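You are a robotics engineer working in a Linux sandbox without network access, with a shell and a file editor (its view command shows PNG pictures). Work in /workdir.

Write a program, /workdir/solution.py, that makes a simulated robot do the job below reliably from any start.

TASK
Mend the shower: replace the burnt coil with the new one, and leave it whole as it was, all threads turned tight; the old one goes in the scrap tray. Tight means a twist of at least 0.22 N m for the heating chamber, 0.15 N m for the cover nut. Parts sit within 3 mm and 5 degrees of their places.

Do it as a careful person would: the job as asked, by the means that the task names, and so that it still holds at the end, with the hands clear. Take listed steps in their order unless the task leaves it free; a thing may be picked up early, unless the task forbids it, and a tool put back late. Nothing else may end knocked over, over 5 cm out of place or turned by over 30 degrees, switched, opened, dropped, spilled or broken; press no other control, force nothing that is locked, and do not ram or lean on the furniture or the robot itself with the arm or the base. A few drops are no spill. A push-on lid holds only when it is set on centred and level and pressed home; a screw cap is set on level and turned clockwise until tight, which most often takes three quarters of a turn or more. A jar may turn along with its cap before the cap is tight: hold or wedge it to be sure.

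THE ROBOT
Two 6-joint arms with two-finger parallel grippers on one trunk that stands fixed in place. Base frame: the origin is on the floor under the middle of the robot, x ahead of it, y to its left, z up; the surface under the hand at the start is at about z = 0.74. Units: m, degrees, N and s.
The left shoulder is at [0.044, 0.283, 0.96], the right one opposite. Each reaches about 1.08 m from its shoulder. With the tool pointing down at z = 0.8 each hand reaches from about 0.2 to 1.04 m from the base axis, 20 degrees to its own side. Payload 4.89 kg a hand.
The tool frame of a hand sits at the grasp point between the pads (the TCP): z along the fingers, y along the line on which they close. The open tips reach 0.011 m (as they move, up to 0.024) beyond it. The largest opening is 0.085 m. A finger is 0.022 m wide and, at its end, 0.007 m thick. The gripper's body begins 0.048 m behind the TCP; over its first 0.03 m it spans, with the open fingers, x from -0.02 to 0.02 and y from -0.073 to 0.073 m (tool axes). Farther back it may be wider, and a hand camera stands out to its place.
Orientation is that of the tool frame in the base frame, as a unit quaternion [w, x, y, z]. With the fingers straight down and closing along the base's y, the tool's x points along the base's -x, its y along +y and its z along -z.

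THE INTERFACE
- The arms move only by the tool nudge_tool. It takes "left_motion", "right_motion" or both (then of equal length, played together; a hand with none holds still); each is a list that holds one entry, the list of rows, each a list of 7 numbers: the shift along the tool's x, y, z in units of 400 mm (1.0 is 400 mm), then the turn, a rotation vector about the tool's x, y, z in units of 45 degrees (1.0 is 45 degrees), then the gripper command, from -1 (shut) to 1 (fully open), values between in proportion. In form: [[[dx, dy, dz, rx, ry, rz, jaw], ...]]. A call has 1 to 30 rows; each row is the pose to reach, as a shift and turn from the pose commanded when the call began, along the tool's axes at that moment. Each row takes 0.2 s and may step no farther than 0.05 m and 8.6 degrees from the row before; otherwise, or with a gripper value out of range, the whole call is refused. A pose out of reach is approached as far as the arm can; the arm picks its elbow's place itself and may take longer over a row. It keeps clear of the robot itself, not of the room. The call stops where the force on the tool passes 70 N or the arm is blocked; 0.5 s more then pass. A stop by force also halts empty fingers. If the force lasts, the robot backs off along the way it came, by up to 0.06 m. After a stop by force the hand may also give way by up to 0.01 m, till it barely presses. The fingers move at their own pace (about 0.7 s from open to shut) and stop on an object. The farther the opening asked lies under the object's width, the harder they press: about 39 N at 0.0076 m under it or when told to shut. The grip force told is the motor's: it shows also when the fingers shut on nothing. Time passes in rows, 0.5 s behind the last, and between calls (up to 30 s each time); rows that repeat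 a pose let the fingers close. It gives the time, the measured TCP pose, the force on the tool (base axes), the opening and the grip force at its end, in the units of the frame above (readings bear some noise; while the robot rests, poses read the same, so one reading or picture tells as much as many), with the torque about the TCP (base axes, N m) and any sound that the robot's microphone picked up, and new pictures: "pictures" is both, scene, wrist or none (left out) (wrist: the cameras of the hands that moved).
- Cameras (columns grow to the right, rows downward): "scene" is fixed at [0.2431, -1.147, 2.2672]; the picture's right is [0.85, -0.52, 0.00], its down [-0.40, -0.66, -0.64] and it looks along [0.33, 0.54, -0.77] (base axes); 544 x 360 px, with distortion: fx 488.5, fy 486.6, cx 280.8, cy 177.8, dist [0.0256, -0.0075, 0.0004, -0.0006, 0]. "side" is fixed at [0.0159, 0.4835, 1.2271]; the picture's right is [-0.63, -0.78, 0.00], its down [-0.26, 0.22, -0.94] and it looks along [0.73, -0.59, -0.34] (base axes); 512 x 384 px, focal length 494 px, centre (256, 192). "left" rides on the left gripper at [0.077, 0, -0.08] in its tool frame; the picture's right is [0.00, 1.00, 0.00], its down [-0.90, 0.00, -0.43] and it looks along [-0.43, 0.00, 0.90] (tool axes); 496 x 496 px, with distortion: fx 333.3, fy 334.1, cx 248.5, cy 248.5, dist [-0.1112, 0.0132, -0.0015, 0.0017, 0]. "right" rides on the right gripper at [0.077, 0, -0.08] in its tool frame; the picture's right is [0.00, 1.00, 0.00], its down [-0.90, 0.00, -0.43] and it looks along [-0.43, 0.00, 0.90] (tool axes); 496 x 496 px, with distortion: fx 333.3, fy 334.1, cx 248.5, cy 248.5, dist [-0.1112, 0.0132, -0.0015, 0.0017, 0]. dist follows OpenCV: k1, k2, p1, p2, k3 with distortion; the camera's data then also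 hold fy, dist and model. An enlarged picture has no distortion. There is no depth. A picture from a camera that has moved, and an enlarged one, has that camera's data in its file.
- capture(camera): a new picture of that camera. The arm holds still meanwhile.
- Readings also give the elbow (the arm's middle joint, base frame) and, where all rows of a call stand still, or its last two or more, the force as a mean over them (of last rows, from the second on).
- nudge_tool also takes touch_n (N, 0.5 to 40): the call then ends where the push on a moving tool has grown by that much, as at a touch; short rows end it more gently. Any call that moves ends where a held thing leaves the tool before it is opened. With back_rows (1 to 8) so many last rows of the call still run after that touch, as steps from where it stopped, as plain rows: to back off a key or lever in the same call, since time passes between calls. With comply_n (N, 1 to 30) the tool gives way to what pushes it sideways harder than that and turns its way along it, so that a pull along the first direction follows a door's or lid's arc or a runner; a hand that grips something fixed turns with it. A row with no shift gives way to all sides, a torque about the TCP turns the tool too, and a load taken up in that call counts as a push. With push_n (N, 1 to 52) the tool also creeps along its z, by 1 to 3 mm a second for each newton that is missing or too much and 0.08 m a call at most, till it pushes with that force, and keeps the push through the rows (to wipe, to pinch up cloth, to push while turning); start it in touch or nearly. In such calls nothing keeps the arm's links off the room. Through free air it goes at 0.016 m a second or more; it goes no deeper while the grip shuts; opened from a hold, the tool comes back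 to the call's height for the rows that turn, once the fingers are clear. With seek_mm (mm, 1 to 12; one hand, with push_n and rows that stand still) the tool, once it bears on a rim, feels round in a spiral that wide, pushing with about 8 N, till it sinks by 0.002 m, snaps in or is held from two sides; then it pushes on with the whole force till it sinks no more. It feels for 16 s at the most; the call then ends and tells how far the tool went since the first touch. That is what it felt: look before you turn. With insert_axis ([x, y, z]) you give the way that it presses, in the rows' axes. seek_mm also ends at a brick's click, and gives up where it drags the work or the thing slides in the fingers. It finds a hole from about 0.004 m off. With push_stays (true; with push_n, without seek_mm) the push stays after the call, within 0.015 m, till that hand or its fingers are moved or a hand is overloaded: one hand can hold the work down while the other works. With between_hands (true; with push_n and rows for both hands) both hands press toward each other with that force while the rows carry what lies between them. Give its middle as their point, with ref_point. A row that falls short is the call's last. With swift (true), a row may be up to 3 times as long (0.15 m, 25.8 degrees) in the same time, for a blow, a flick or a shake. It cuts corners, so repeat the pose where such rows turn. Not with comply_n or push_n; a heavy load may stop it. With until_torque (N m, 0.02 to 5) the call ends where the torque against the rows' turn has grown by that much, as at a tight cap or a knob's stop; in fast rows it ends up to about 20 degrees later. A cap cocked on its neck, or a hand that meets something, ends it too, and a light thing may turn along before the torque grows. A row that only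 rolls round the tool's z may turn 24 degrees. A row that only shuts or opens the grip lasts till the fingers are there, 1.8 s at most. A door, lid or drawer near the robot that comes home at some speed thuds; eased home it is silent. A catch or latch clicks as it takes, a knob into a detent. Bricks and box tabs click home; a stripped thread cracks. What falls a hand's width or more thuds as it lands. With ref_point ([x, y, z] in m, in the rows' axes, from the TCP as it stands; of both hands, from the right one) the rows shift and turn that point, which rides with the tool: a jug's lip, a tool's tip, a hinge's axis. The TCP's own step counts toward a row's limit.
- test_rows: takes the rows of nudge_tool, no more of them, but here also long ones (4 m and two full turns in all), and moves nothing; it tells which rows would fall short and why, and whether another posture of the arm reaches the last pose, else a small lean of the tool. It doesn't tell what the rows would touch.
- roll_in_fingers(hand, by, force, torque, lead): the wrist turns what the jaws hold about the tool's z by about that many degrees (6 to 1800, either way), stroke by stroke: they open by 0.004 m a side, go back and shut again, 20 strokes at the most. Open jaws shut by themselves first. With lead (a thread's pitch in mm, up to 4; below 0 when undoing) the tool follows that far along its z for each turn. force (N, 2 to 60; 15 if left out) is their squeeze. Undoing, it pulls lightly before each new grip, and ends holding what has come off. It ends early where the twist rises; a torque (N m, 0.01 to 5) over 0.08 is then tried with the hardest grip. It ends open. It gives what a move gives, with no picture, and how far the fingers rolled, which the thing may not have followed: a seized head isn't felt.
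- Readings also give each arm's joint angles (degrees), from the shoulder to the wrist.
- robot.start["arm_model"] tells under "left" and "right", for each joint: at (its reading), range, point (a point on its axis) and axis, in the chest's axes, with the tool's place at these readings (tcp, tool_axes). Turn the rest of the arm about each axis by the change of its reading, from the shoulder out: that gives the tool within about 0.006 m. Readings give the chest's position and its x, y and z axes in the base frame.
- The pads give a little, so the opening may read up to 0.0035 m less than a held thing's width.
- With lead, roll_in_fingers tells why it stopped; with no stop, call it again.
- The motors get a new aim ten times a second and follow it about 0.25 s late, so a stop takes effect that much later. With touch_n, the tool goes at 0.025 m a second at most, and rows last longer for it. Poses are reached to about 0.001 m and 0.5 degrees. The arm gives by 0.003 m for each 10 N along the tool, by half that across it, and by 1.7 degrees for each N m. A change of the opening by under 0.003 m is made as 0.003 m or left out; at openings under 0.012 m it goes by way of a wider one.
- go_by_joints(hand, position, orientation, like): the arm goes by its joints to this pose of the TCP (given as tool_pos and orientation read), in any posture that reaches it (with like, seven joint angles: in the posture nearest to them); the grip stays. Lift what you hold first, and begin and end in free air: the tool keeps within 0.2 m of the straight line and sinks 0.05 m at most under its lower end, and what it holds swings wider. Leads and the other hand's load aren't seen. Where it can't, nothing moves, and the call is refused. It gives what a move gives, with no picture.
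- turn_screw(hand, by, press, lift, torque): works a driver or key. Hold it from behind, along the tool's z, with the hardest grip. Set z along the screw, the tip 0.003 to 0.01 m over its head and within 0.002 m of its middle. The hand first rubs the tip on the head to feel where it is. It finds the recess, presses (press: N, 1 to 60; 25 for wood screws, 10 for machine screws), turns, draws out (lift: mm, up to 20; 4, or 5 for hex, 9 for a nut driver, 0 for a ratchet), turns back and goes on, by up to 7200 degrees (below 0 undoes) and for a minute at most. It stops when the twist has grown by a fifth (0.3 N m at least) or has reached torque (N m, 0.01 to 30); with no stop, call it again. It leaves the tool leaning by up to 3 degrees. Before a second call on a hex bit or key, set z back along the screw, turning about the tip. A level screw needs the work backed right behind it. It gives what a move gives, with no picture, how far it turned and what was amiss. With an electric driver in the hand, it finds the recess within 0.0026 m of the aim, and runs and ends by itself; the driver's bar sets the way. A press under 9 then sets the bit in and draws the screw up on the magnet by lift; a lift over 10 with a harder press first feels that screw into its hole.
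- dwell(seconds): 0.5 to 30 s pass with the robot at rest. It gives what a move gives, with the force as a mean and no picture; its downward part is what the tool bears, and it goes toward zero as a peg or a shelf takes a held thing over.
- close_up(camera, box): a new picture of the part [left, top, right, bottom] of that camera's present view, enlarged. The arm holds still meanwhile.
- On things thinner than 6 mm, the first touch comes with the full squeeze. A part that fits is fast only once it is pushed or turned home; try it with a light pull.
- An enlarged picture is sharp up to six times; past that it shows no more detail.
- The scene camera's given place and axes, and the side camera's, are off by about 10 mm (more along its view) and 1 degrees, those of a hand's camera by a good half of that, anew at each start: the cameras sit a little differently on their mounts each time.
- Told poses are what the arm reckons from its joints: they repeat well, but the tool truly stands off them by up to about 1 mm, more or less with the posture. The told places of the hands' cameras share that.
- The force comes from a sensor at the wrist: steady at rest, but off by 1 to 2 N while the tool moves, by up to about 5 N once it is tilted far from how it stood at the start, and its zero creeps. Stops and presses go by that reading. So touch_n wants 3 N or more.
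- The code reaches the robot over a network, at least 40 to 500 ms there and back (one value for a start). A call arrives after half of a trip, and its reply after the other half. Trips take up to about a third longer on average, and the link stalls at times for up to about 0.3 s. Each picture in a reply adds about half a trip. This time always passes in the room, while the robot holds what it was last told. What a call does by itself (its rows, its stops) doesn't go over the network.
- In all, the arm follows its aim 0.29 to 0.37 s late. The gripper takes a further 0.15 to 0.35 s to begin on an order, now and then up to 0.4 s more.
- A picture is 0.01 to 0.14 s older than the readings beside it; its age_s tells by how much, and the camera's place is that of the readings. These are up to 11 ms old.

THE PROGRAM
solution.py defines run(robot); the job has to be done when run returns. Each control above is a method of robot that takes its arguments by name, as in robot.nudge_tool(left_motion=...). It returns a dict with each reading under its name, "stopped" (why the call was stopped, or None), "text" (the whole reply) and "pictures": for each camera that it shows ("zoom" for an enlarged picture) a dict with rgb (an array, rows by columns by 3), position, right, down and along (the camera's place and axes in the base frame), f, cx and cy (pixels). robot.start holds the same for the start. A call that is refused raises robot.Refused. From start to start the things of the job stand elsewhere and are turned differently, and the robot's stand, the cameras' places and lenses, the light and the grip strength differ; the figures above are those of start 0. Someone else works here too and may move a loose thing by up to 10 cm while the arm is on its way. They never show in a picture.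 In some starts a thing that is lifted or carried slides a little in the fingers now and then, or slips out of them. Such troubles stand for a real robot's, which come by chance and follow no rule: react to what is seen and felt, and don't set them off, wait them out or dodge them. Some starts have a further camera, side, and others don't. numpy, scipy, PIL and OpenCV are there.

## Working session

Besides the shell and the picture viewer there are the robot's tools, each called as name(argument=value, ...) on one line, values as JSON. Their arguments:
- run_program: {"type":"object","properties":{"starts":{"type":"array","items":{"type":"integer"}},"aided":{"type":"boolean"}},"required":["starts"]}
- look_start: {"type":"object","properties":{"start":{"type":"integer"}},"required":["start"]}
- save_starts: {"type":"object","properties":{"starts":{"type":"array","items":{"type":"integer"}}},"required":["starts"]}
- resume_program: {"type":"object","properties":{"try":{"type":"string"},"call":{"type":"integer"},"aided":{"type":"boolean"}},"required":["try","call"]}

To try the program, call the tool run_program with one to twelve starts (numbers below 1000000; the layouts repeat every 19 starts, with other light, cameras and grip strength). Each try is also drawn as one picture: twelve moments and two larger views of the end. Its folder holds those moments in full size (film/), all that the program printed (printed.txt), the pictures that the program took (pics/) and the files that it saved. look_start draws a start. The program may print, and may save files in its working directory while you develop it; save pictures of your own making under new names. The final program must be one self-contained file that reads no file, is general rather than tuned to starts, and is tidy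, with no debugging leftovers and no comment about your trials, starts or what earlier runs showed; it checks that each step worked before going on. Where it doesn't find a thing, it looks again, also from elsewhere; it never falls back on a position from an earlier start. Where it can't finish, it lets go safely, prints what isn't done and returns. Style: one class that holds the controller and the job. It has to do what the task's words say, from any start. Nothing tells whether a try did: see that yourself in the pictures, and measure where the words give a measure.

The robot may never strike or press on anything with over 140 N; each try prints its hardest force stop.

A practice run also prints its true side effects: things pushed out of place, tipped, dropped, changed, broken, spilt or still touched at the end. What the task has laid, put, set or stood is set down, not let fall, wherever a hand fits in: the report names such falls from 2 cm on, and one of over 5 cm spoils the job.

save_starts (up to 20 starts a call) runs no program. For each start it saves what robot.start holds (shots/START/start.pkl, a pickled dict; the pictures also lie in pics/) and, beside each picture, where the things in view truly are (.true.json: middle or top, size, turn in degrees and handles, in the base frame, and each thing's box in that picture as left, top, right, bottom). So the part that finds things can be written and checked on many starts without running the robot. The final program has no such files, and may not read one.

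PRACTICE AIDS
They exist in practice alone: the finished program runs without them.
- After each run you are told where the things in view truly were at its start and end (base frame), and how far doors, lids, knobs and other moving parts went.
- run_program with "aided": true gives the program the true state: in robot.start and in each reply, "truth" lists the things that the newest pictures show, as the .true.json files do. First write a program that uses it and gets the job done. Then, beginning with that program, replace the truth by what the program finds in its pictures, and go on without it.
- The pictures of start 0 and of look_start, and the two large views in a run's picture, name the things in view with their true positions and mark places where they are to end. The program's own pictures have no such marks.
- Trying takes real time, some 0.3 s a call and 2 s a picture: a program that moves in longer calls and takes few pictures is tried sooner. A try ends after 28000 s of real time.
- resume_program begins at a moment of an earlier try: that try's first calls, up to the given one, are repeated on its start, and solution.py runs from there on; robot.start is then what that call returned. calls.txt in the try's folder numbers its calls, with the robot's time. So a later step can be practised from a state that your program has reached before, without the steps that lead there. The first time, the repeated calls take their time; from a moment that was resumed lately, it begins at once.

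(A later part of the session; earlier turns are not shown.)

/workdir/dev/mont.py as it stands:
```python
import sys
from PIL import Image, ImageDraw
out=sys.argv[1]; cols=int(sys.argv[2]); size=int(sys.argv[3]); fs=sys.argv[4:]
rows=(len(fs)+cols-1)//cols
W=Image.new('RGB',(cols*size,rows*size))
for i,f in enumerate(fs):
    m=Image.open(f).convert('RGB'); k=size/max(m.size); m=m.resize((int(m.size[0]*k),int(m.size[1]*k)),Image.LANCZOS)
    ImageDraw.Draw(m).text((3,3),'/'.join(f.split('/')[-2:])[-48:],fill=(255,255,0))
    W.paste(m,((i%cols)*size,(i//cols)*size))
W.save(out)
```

```bash
cd /workdir; ls runs; grep -h wall\ [se] runs/*/printed.txt | paste - -; cat runs/*_start1/printed.txt; grep -h leaflet runs/0{09,1,2}*/printed.txt; grep '>>' runs/0{09,1,2}*/printed.txt
```

```text
002_start0
003_start0
004_start0
005_start0
006_start0
007_start0
008_start0
009_start0
009_start1
009_start10
009_start13
009_start14
009_start15
009_start2
009_start3
009_start4
009_start5
009_start6
009_start7
wall start 91042.6477842331	wall end 91101.79388570786
wall start 91061.52221560478	wall end 91117.27628779411
wall start 91043.5257704258	wall end 91096.42679738998
wall start 91028.89728450775	wall end 91080.04730820656
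wall start 91028.94307756424	wall end 91095.68951225281
wall start 91028.4262881279	wall end 91076.4229567051
wall start 91044.56903028488	wall end 91102.94307112694
wall start 91063.87649464607	wall end 91116.29863739014
wall start 91028.66704392433	wall end 91073.43188142776
wall start 91061.37078022957	wall end 91105.83411478996
wall start 91063.77172231674	wall end 91130.75166583061
wall start 91044.37772488594	wall end 91092.49584531784
wall start 91061.52221560478
[] wall=3 t=3.2 p=[0.3498 0.5501 1.1495] z=[ 0.002 -0.004 -1.   ] yaw=0.0 F=[-0.7, 0.0, 0.3] T=[0.01, -0.08, -0.04] w=0.0853 g=0.1 j6=-49.3 stop=None
   >> left joints allow a turn about the tool's z of: [120.0, -220.0]
[] wall=4 t=4.4 p=[ 0.6602 -0.4496  1.17  ] z=[ 0.  0. -1.] yaw=-0.0 F=[0.3, -0.1, 0.2] T=[0.0, 0.04, 0.03] w=0.0853 g=0.1 j6=-15.7 stop=None
[] wall=6 t=7.0 p=[ 0.6598 -0.2     1.17  ] z=[ 0.002 -0.004 -1.   ] yaw=0.0 F=[-0.2, -0.1, -0.2] T=[0.0, -0.04, 0.02] w=0.0853 g=0.1 j6=8.2 stop=None
[] wall=9 t=9.8 p=[0.6001 0.0802 1.17  ] z=[ 0.002 -0.004 -1.   ] yaw=0.0 F=[-0.3, 0.1, -0.1] T=[0.0, -0.05, 0.01] w=0.0853 g=0.1 j6=32.4 stop=None
[] wall=12 t=13.1 p=[ 0.7939 -0.2303  1.0796] z=[-0.0025  0.0037 -1.    ] yaw=14.4 F=[0.1, 0.1, -0.2] T=[-0.03, 0.0, 0.04] w=0.0853 g=0.1 j6=-10.2 stop=None
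[] wall=15 t=15.1 p=[ 0.8716 -0.2104  0.9896] z=[-0.0022  0.0017 -1.    ] yaw=14.4 F=[-0.1, 0.2, 0.2] T=[-0.04, -0.04, 0.02] w=0.0853 g=0.0 j6=-9.1 stop=None
[] wall=19 t=18.9 p=[ 0.8715 -0.2103  0.9898] z=[-0.0027 -0.0029 -1.    ] yaw=94.5 F=[0.4, 0.0, 0.3] T=[-0.03, 0.05, -0.02] w=0.0853 g=0.1 j6=-89.2 stop=None
[] wall=22 t=22.1 p=[ 0.8715 -0.2102  0.9898] z=[ 0.002  -0.0001 -1.    ] yaw=174.6 F=[-0.3, 0.1, 0.1] T=[-0.01, -0.06, 0.01] w=0.0853 g=0.1 j6=-169.3 stop=None
[] wall=29 t=30.8 p=[ 0.8715 -0.21    0.9897] z=[-0.0022 -0.0034 -1.    ] yaw=-65.5 F=[-0.1, 0.0, -0.1] T=[0.01, -0.01, 0.0] w=0.0853 g=0.0 j6=70.8 stop=None
[] wall=32 t=34.0 p=[ 0.8715 -0.21    0.9897] z=[-0.0031  0.0032 -1.    ] yaw=-145.4 F=[0.0, 0.1, 0.2] T=[-0.02, -0.02, 0.0] w=0.0853 g=0.1 j6=150.7 stop=None
[] wall=38 t=40.5 p=[ 0.8128 -0.2253  0.99  ] z=[ 0.4097  0.1072 -0.9059] yaw=14.5 F=[-0.3, 0.3, 0.0] T=[-0.02, -0.08, -0.02] w=0.0853 g=0.0 j6=-10.5 stop=None
[] wall=41 t=42.5 p=[ 0.8811 -0.2071  0.9602] z=[-0.0017 -0.0022 -1.    ] yaw=14.7 F=[-0.5, 0.0, 0.3] T=[-0.01, -0.09, 0.03] w=0.0853 g=0.1 j6=-9.2 stop=None
1 [ 0.443  0.117 -0.3  ]
2 [ 0.443  0.117 -0.3  ]
3 [ 0.643  0.917 -0.4  ]
4 [ 0.743  1.017 -0.5  ]
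5 [-0.057  1.517 -0.4  ]
6 [-0.057  1.417 -0.4  ]
7 [ 0.543  2.417 -0.4  ]
8 [ 0.543  2.417 -0.4  ]
7 [ 0.543  2.417 -0.4  ]
6 [ 0.543  2.417 -0.4  ]
5 [-0.057  1.517 -0.4  ]
4 [-0.057  1.617 -0.3  ]
3 [ 0.743  1.017 -0.3  ]
2 [ 0.343  0.517 -0.6  ]
1 [ 0.143  0.117 -0.4  ]
     T new coil {'centre': [0.771, -0.262, 0.753], 'size': [0.027, 0.027, 0.051], 'yaw': 98.0, 'tilt': 90, 'foot_top_z': [0.74, 0.767]}
wall end 91117.27628779411
runs/009_start0/printed.txt:   >> left joints allow a turn about the tool's z of: [120.0, -220.0]
runs/009_start1/printed.txt:   >> left joints allow a turn about the tool's z of: [120.0, -220.0]
runs/009_start10/printed.txt:   >> left joints allow a turn about the tool's z of: [120.0, -220.0]
runs/009_start13/printed.txt:   >> left joints allow a turn about the tool's z of: [120.0, -220.0]
runs/009_start14/printed.txt:   >> left joints allow a turn about the tool's z of: [120.0, -220.0]
runs/009_start15/printed.txt:   >> left joints allow a turn about the tool's z of: [120.0, -220.0]
runs/009_start2/printed.txt:   >> left joints allow a turn about the tool's z of: [120.0, -220.0]
runs/009_start3/printed.txt:   >> left joints allow a turn about the tool's z of: [120.0, -220.0]
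runs/009_start4/printed.txt:   >> left joints allow a turn about the tool's z of: [120.0, -220.0]
runs/009_start5/printed.txt:   >> left joints allow a turn about the tool's z of: [120.0, -220.0]
runs/009_start6/printed.txt:   >> left joints allow a turn about the tool's z of: [120.0, -220.0]
runs/009_start7/printed.txt:   >> left joints allow a turn about the tool's z of: [120.0, -220.0]grep: runs/01*/printed.txt: No such file or directory
grep: runs/02*/printed.txt: No such file or directory
grep: runs/01*/printed.txt: No such file or directory
grep: runs/02*/printed.txt: No such file or directory
```

```bash
cd /workdir/runs; python3 ../dev/mont.py ../dev/v.png 6 330 009_start2/{ov0,ov1,ov2,cal0,cal1,cal3,cal6,cal7,calz1,calz3,coil,coilz}.png 009_start6/{ov0,ov1,ov2,cal1,calz3,coilz}.png 009_start14/{ov0,ov1,ov2,cal1,calz3,coilz}.png 009_start15/{ov0,ov1,ov2,cal1,calz3,coilz}.png; python3 - <<'E'
import pickle
for s in [0,1,2,3,4,5,6,7,10,13,14,15]:
    d=pickle.load(open(f'009_start{s}/cal1.pkl','rb')); p=d['pic']
    import numpy as np
    from scipy.spatial.transform import Rotation as Rot
    q=d['last']['right_orientation']; R=Rot.from_quat(q[1:]+q[:1]).as_matrix()
    print(s,p['rgb'].shape,p['f'],p['cx'],p['cy'],p.get('dist'),np.round(R.T@(p['position']-d['last']['right_tool_pos']),4),np.round(R.T@p['along'],3),p.get('model'))
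E
```

```text
0 (496, 496, 3) 333.3 248.5 248.5 [-0.1112  0.0132 -0.0015  0.0017  0.    ] [ 0.0778  0.0001 -0.0801] [-0.431  0.001  0.903] radial
1 (496, 496, 3) 333.3 248.5 248.5 [-0.1112  0.0132 -0.0015  0.0017  0.    ] [ 0.077   0.0007 -0.0801] [-0.43   0.     0.903] radial
2 (496, 496, 3) 333.3 248.5 248.5 [-0.1112  0.0132 -0.0015  0.0017  0.    ] [ 0.0778 -0.0005 -0.0804] [-0.431 -0.     0.902] radial
3 (496, 496, 3) 333.3 248.5 248.5 [-0.1112  0.0132 -0.0015  0.0017  0.    ] [ 0.0776  0.0005 -0.08  ] [-0.432 -0.001  0.902] radial
4 (496, 496, 3) 333.3 248.5 248.5 [-0.1112  0.0132 -0.0015  0.0017  0.    ] [ 0.0773  0.0006 -0.0799] [-0.431  0.     0.902] radial
5 (496, 496, 3) 333.3 248.5 248.5 [-0.1112  0.0132 -0.0015  0.0017  0.    ] [ 0.0776  0.0006 -0.08  ] [-0.433 -0.001  0.901] radial
6 (496, 496, 3) 333.3 248.5 248.5 [-0.1112  0.0132 -0.0015  0.0017  0.    ] [ 0.0773  0.0008 -0.0803] [-0.432 -0.     0.902] radial
7 (496, 496, 3) 333.3 248.5 248.5 [-0.1112  0.0132 -0.0015  0.0017  0.    ] [ 0.0772  0.0005 -0.0793] [-0.428 -0.     0.904] radial
10 (496, 496, 3) 333.3 248.5 248.5 [-0.1112  0.0132 -0.0015  0.0017  0.    ] [ 0.0764 -0.0009 -0.0804] [-0.432  0.001  0.902] radial
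13 (496, 496, 3) 333.3 248.5 248.5 [-0.1112  0.0132 -0.0015  0.0017  0.    ] [ 0.0778 -0.0006 -0.0803] [-0.43   0.001  0.903] radial
14 (496, 496, 3) 333.3 248.5 248.5 [-0.1112  0.0132 -0.0015  0.0017  0.    ] [ 0.0769  0.0006 -0.0799] [-0.432 -0.     0.902] radial
15 (496, 496, 3) 333.3 248.5 248.5 [-0.1112  0.0132 -0.0015  0.0017  0.    ] [ 0.0778  0.0005 -0.0799] [-0.43   0.001  0.903] radial
```

View /workdir/dev/v.png

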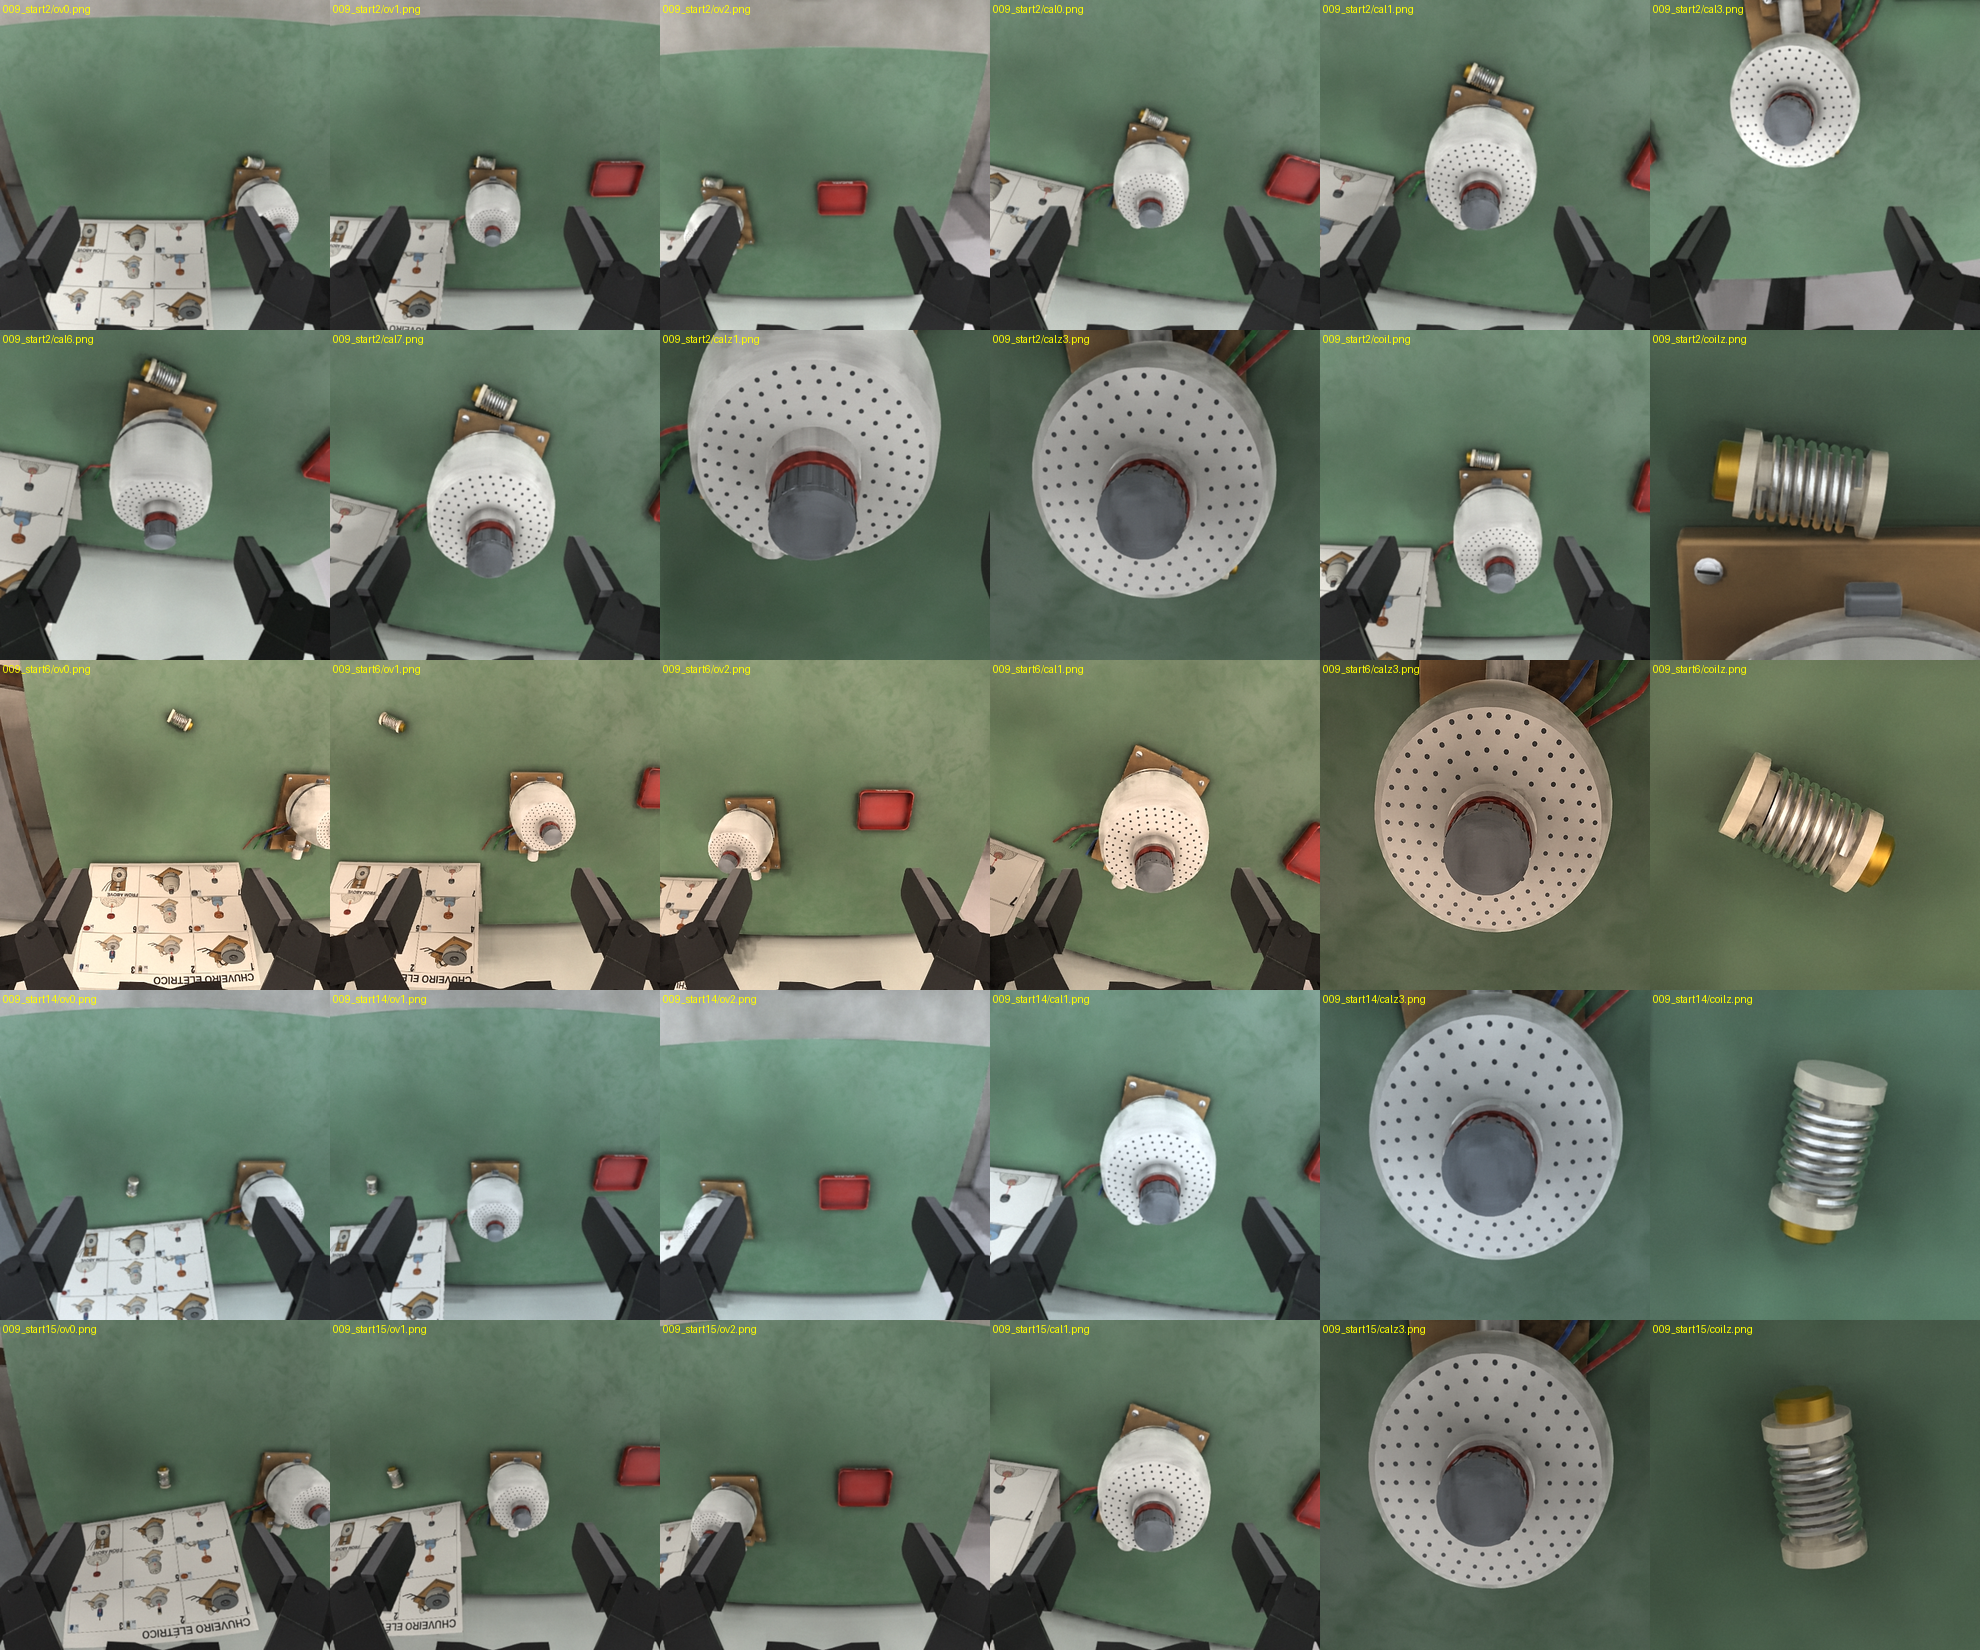

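```bash
cd /workdir; cat > dev/v1.py <<'E'
import pickle, numpy as np, cv2, sys
sys.path.insert(0,'dev')
from lib import *
from scipy.optimize import least_squares
from scipy import ndimage as ni
def rays(pic,uv):
    uv=np.asarray(uv,float).reshape(-1,1,2)
    K=np.array([[pic['f'],0,pic['cx']],[0,pic.get('fy',pic['f']),pic['cy']],[0,0,1]])
    xy=cv2.undistortPointsIter(uv,K,np.array(pic.get('dist',np.zeros(5)),float),None,None,(3,30,1e-9))[:,0]
    return np.c_[xy,np.ones(len(xy))]
def dots(pic,size):
    g=np.log(pic['rgb'].astype(np.float32).mean(2)+8)
    s=max(0.9,size/3.5)
    r=cv2.GaussianBlur(g,(0,0),s)
    gxx=cv2.Sobel(r,cv2.CV_32F,2,0,ksize=3)/4; gyy=cv2.Sobel(r,cv2.CV_32F,0,2,ksize=3)/4; gxy=cv2.Sobel(r,cv2.CV_32F,1,1,ksize=3)/4
    lam=((gxx+gyy)/2-np.sqrt(((gxx-gyy)/2)**2+gxy**2))*s*s
    lap=(gxx+gyy)
    pk=(lam==ni.maximum_filter(lam,5))&(lam>0.02)
    pk[:4]=pk[-4:]=False; pk[:,:4]=pk[:,-4:]=False
    v,u=np.nonzero(pk)
    du=(lap[v,u-1]-lap[v,u+1])/(2*(lap[v,u-1]-2*lap[v,u]+lap[v,u+1])-1e-9); dv=(lap[v-1,u]-lap[v+1,u])/(2*(lap[v-1,u]-2*lap[v,u]+lap[v+1,u])-1e-9)
    ok=(abs(du)<1)&(abs(dv)<1)
    return np.c_[u+du,v+dv][ok], lam[v,u][ok]
def Rc(pic): return np.c_[pic['right'],pic['down'],pic['along']]
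def onplane(pic,uv,z):
    d=rays(pic,uv)@Rc(pic).T
    return pic['position']+d*((z-pic['position'][2])/d[:,2])[:,None]
if __name__=='__main__':
    ims=[]
    for s,n in [(0,'calz3'),(0,'cal3'),(0,'cal0'),(14,'cal6')]:
        d=pickle.load(open(f'runs/009_start{s}/{n}.pkl','rb')); pic=d['pic']; S=np.array(d['truth']['spray cover']['centre']); S[2]=0.889
        px=pic['f']/np.linalg.norm(S-pic['position'])*0.002
        uv,w=dots(pic,px); P=onplane(pic,uv,0.889)-S
        k=np.hypot(P[:,0],P[:,1])<0.06
        im=np.full((500,500,3),255,np.uint8)
        for p,ww in zip(P[k],w[k]): cv2.circle(im,(int(250+p[1]*4000),int(250+p[0]*4000)),int(1+ww*30),(0,0,0),-1)
        ims.append(im); print(px,k.sum(),np.percentile(w[k],[10,50,90]))
        if n=='calz3':
            Q=P[k&(w>0.06)][:,:2]; 
            o=cv2.minEnclosingCircle((Q*1000).astype(np.float32)); print(o)
            r=np.linalg.norm(Q*1000-o[0],axis=1); print(np.round(np.sort(r),1))
    cv2.imwrite('dev/v.png',np.hstack(ims))
E
python3 dev/v1.py
```

```text
6.566635711023012 131 [0.0674 0.2047 0.2584]
((8.060534477233887, 6.8034796714782715), 50.74856948852539)
[12.9 12.9 14.4 15.2 15.4 16.9 20.5 28.7 28.8 28.8 28.9 29.  29.  29.  29.  29.  29.2 29.2 29.2 29.2 29.2 29.4 29.4 36.2 36.4 36.4 36.5 36.5 36.6 36.6 36.6 36.6 36.6 36.6 36.6 36.6 36.6 36.7 36.7
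 36.7 36.7 36.7 36.7 36.7 36.7 36.7 36.7 36.8 36.8 43.6 43.7 43.7 43.8 43.9 43.9 44.  44.  44.  44.1 44.1 44.1 44.2 44.2 44.2 44.2 44.2 44.2 44.2 44.2 44.2 44.2 44.2 44.2 44.3 44.3 44.3 44.3 44.3
 44.3 44.3 44.3 44.3 44.3 50.1 50.1 50.2 50.2 50.2 50.4 50.4 50.5 50.5 50.6 50.6 50.6 50.6 50.7 50.7 50.7 50.7 50.7 50.7 50.7 50.7 50.7 50.7 50.7 50.7 50.7 50.7 50.7 50.7 50.7 50.7 50.7 50.7 50.7
 50.7 50.7]
3.5827992708044136 118 [0.0681 0.1353 0.1794]
1.9841034465289724 100 [0.0369 0.0483 0.0594]
2.687853624386786 105 [0.0266 0.0696 0.099 ]
```

View /workdir/dev/v.png

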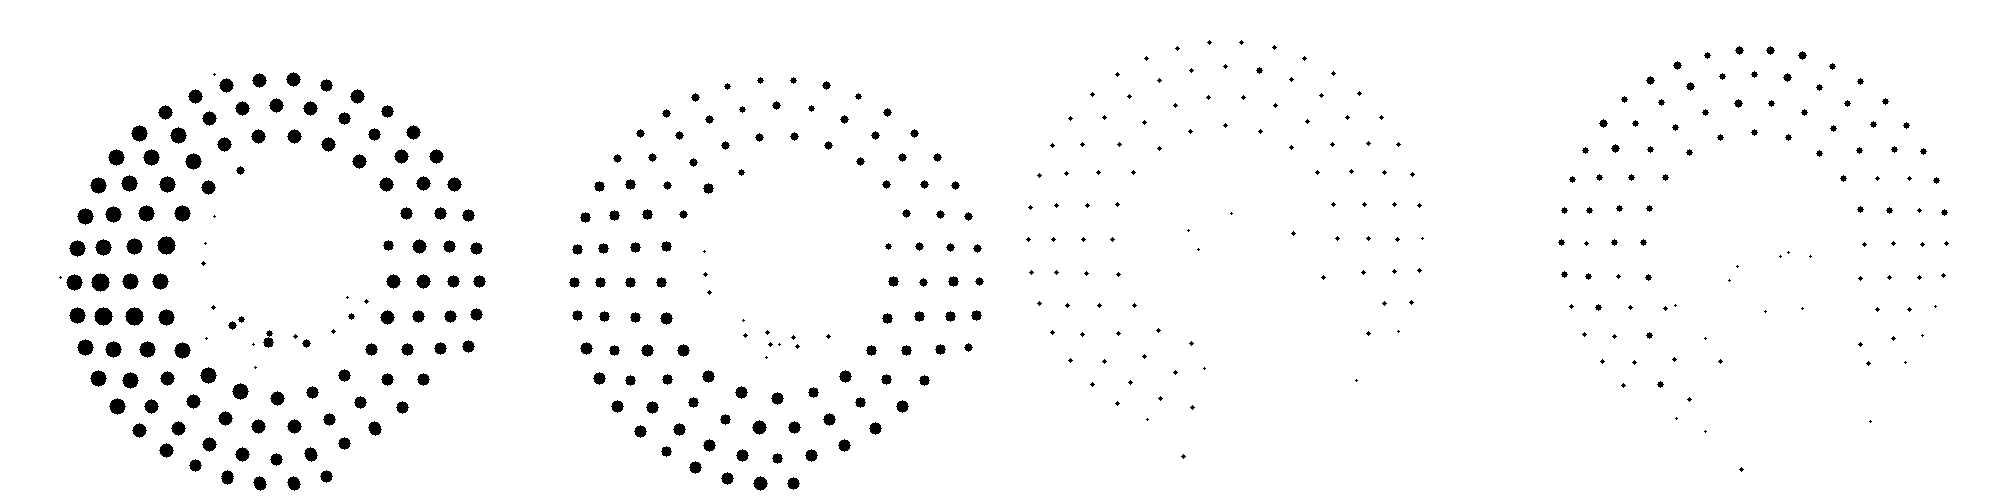

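```bash
cd /workdir; ls; ls dev runs; cat dev/lib.py; cat dev/v1.py; cat dev/mk.sh; cat dev/mont.py
```

```text
dev
pics
runs
shots
solution.py
start0
dev:
all_left.png
all_right.png
all_scene.png
all_side.png
e1.py
e2.py
e3.py
e4.py
e5.py
e6.py
e7.py
e8.py
lib.py
mk.sh
mont.py
summ.py
v.png
v1.py
v2.png

runs:
002_start0
003_start0
004_start0
005_start0
006_start0
007_start0
008_start0
009_start0
009_start1
009_start10
009_start13
009_start14
009_start15
009_start2
009_start3
009_start4
009_start5
009_start6
009_start7
import numpy as np, cv2, pickle, time
T0=time.time()
from scipy.spatial.transform import Rotation as Rot, Slerp
from PIL import Image

def quat2R(q):
    return Rot.from_quat([q[1], q[2], q[3], q[0]]).as_matrix()
def R2quat(R):
    x,y,z,w = Rot.from_matrix(R).as_quat(); return [w,x,y,z]
DOWN = np.diag([-1.0, 1.0, -1.0])
def Rz(d): return Rot.from_euler('z', d, degrees=True).as_matrix()
def Ry(d): return Rot.from_euler('y', d, degrees=True).as_matrix()
def Rx(d): return Rot.from_euler('x', d, degrees=True).as_matrix()
def down(yaw=0, pitch=0):
    # pitch>0: fingers lean to point forward (+x at yaw 0)
    return Rz(yaw) @ Ry(-pitch) @ DOWN
np.set_printoptions(precision=4, suppress=True, linewidth=200)
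class Dev:
    def __init__(s, robot):
        s.r = robot; s.last = robot.start; s.n=0
        s.cmd = {h: s.meas(h) for h in ('left','right')}
        s.jaw = {h: (1.0 if s.last[h+'_gripper_width']>0.08 else s.last[h+'_gripper_width']/0.0425-1) for h in ('left','right')}
        s.truth={}
        s.note(robot.start)
    def note(s, rep):
        if 'right_tool_pos' in rep or 'left_tool_pos' in rep: s.last = {**s.last, **rep}
        for t in rep.get('truth', []) or []:
            s.truth[t['name']] = t
    def meas(s, h):
        return np.array(s.last[h+'_tool_pos'], float), quat2R(s.last[h+'_orientation'])
    def show(s, h, tag=''):
        l=s.last
        p,R=s.meas(h)
        print(f"[{tag}] wall={time.time()-T0:.0f} t={l['time_s']} p={p} z={R[:,2]} yaw={np.degrees(np.arctan2(-R[1,0],-R[0,0])):.1f} F={l[h+'_ft_force']} T={l[h+'_ft_torque']} w={l[h+'_gripper_width']} g={l[h+'_gripper_force']} j6={l[h+'_joint angles'][-1]} stop={str(l.get('stopped'))[:70]}")
    def rows(s, h, poses, jaws):
        p0,R0 = s.cmd[h]
        return [list(map(float, np.r_[R0.T@(p-p0)/0.4, Rot.from_matrix(R0.T@R).as_rotvec(degrees=True)/45, j])) for (p,R),j in zip(poses,jaws)]
    def play(s, h, poses, jaws, **kw):
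        rep = s.r.nudge_tool(**{h+'_motion': [s.rows(h,poses,jaws)]}, **kw)
        s.note(rep); s.jaw[h]=jaws[-1]
        if rep.get('stopped') or any(k in kw for k in ('push_n','comply_n')): s.cmd[h]=s.meas(h)
        else: s.cmd[h]=poses[-1]
        return rep
    def move(s, h, p=None, R=None, jaw=None, step=0.04, astep=8.0, hold=0, **kw):
        p0,R0 = s.cmd[h]
        p = p0 if p is None else np.array(p,float); R = R0 if R is None else R
        jaw = s.jaw[h] if jaw is None else jaw
        rv = Rot.from_matrix(R0.T@R).as_rotvec(degrees=True)
        n = max(1,int(np.ceil(max(np.linalg.norm(p-p0)/step, np.linalg.norm(rv)/astep))))
        poses=[(p0+(p-p0)*k/n, R0@Rot.from_rotvec(rv*k/n,degrees=True).as_matrix()) for k in range(1,n+1)]
        poses += [poses[-1]]*hold
        for i in range(0,len(poses),30):
            ch=poses[i:i+30]
            rep=s.play(h,ch,[jaw]*len(ch),**kw)
            if rep.get('stopped'): break
        return rep
    def grip(s,h,w,**kw):
        j = float(np.clip(w/0.0425-1,-1,1))
        return s.play(h,[s.cmd[h]],[j],**kw)
    def save(s, pic, name):
        Image.fromarray(pic['rgb']).save(name+'.png')
        pickle.dump({'pic':pic,'last':{k:v for k,v in s.last.items() if k not in('pictures',)},'truth':dict(s.truth)}, open(name+'.pkl','wb'))
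    def cap(s, cam, name=None):
        rep=s.r.capture(camera=cam); s.note(rep)
        pic=rep['pictures'][cam]
        if name: s.save(pic,name)
        return pic
    def zoom(s, cam, box, name=None):
        rep=s.r.close_up(camera=cam, box=[int(b) for b in box]); s.note(rep)
        pic=rep['pictures']['zoom']
        if name: s.save(pic,name)
        return pic
    def zoom_at(s, cam, pic, P, size, name=None):
        u,v = project(pic,P)
        d = (np.array(P)-pic['position'])@pic['along']
        r = size/2*pic['f']/d
        H,W=pic['rgb'].shape[:2]
        r=min(r,min(H,W)/2-1)
        u=np.clip(u,r,W-r); v=np.clip(v,r,H-r)
        return s.zoom(cam,[u-r,v-r,u+r,v+r],name)
def project(pic,P):
    d=np.asarray(P,float)-pic['position']
    x=d@pic['right']/(d@pic['along']); y=d@pic['down']/(d@pic['along'])
    if 'dist' in pic and pic['dist'] is not None:
        k1,k2,p1,p2,k3=pic['dist']; r2=x*x+y*y; g=1+k1*r2+k2*r2*r2+k3*r2**3
        x,y = x*g+2*p1*x*y+p2*(r2+2*x*x), y*g+p1*(r2+2*y*y)+2*p2*x*y
    return np.stack([pic['f']*x+pic['cx'], pic.get('fy',pic['f'])*y+pic['cy']],-1)
def tip(w): return 0.011+np.sqrt(0.0575**2-(w/2-0.0055)**2)-0.044
def brief(rep):
    keep=[l for l in rep['text'].split('\n') if not l.startswith(('stopped in','right joints allow','left_','chest','right_elbow','right_orient','time_s','right_tool','right_ft','right_gripper','right_joint'))]
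    if keep: print('   >>',' | '.join(keep))
def tr(d,*names):
    for n,t in d.truth.items():
        if not names or any(k in n for k in names): print('     T',n,{k:v for k,v in t.items() if k not in('name','box')})
def spin(d,h,deg,dz=0.0,jaw=None,astep=22,**kw):
    p0,R0=d.cmd[h]; n=int(np.ceil(abs(deg)/astep)); jaw=d.jaw[h] if jaw is None else jaw
    poses=[(p0+R0[:,2]*dz*k/n, R0@Rz(deg*k/n)) for k in range(1,n+1)]
    rows=[[0,0,float(dz*k/n/0.4),0,0,float(deg*k/n/45),jaw] for k in range(1,n+1)]
    rep=d.r.nudge_tool(**{h+'_motion':[rows]},**kw); d.note(rep); d.jaw[h]=jaw
    d.cmd[h]=d.meas(h) if rep.get('stopped') or 'push_n' in kw else poses[-1]
    return rep
def J(w): return float(np.clip(w/0.0425-1,-1,1))

def look(d,h,P,name,size=0.1,dz=0.07,yaw=0):
    d.move(h,[P[0],P[1],P[2]+dz],down(yaw))
    pic=d.cap(h,name); d.zoom_at(h,pic,P,size,name+'z')
def put(d,h,xy,zend,w,yaw=0,zc=1.0):
    p,R=d.cmd[h]
    d.move(h,[p[0],p[1],max(zc,p[2])])
    d.move(h,[*xy,max(zc,p[2])],down(yaw))
    d.move(h,[*xy,zend+0.012]); d.show(h,'above')
    d.move(h,[*xy,zend-0.006],step=0.003,touch_n=4); d.show(h,'touch')
    d.grip(h,w+0.015); d.show(h,'open')
    p,R=d.cmd[h]
    d.move(h,p+[0,0,0.06])
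import pickle, numpy as np, cv2, sys
sys.path.insert(0,'dev')
from lib import *
from scipy.optimize import least_squares
from scipy import ndimage as ni
def rays(pic,uv):
    uv=np.asarray(uv,float).reshape(-1,1,2)
    K=np.array([[pic['f'],0,pic['cx']],[0,pic.get('fy',pic['f']),pic['cy']],[0,0,1]])
    xy=cv2.undistortPointsIter(uv,K,np.array(pic.get('dist',np.zeros(5)),float),None,None,(3,30,1e-9))[:,0]
    return np.c_[xy,np.ones(len(xy))]
def dots(pic,size):
    g=np.log(pic['rgb'].astype(np.float32).mean(2)+8)
    s=max(0.9,size/3.5)
    r=cv2.GaussianBlur(g,(0,0),s)
    gxx=cv2.Sobel(r,cv2.CV_32F,2,0,ksize=3)/4; gyy=cv2.Sobel(r,cv2.CV_32F,0,2,ksize=3)/4; gxy=cv2.Sobel(r,cv2.CV_32F,1,1,ksize=3)/4
    lam=((gxx+gyy)/2-np.sqrt(((gxx-gyy)/2)**2+gxy**2))*s*s
    lap=(gxx+gyy)
    pk=(lam==ni.maximum_filter(lam,5))&(lam>0.02)
    pk[:4]=pk[-4:]=False; pk[:,:4]=pk[:,-4:]=False
    v,u=np.nonzero(pk)
    du=(lap[v,u-1]-lap[v,u+1])/(2*(lap[v,u-1]-2*lap[v,u]+lap[v,u+1])-1e-9); dv=(lap[v-1,u]-lap[v+1,u])/(2*(lap[v-1,u]-2*lap[v,u]+lap[v+1,u])-1e-9)
    ok=(abs(du)<1)&(abs(dv)<1)
    return np.c_[u+du,v+dv][ok], lam[v,u][ok]
def Rc(pic): return np.c_[pic['right'],pic['down'],pic['along']]
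def onplane(pic,uv,z):
    d=rays(pic,uv)@Rc(pic).T
    return pic['position']+d*((z-pic['position'][2])/d[:,2])[:,None]
if __name__=='__main__':
    ims=[]
    for s,n in [(0,'calz3'),(0,'cal3'),(0,'cal0'),(14,'cal6')]:
        d=pickle.load(open(f'runs/009_start{s}/{n}.pkl','rb')); pic=d['pic']; S=np.array(d['truth']['spray cover']['centre']); S[2]=0.889
        px=pic['f']/np.linalg.norm(S-pic['position'])*0.002
        uv,w=dots(pic,px); P=onplane(pic,uv,0.889)-S
        k=np.hypot(P[:,0],P[:,1])<0.06
        im=np.full((500,500,3),255,np.uint8)
        for p,ww in zip(P[k],w[k]): cv2.circle(im,(int(250+p[1]*4000),int(250+p[0]*4000)),int(1+ww*30),(0,0,0),-1)
        ims.append(im); print(px,k.sum(),np.percentile(w[k],[10,50,90]))
        if n=='calz3':
            Q=P[k&(w>0.06)][:,:2]; 
            o=cv2.minEnclosingCircle((Q*1000).astype(np.float32)); print(o)
            r=np.linalg.norm(Q*1000-o[0],axis=1); print(np.round(np.sort(r),1))
    cv2.imwrite('dev/v.png',np.hstack(ims))
#!/bin/bash
cat /workdir/dev/lib.py "$1" > /workdir/solution.py
import sys
from PIL import Image, ImageDraw
out=sys.argv[1]; cols=int(sys.argv[2]); size=int(sys.argv[3]); fs=sys.argv[4:]
rows=(len(fs)+cols-1)//cols
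W=Image.new('RGB',(cols*size,rows*size))
for i,f in enumerate(fs):
    m=Image.open(f).convert('RGB'); k=size/max(m.size); m=m.resize((int(m.size[0]*k),int(m.size[1]*k)),Image.LANCZOS)
    ImageDraw.Draw(m).text((3,3),'/'.join(f.split('/')[-2:])[-48:],fill=(255,255,0))
    W.paste(m,((i%cols)*size,(i//cols)*size))
W.save(out)
```

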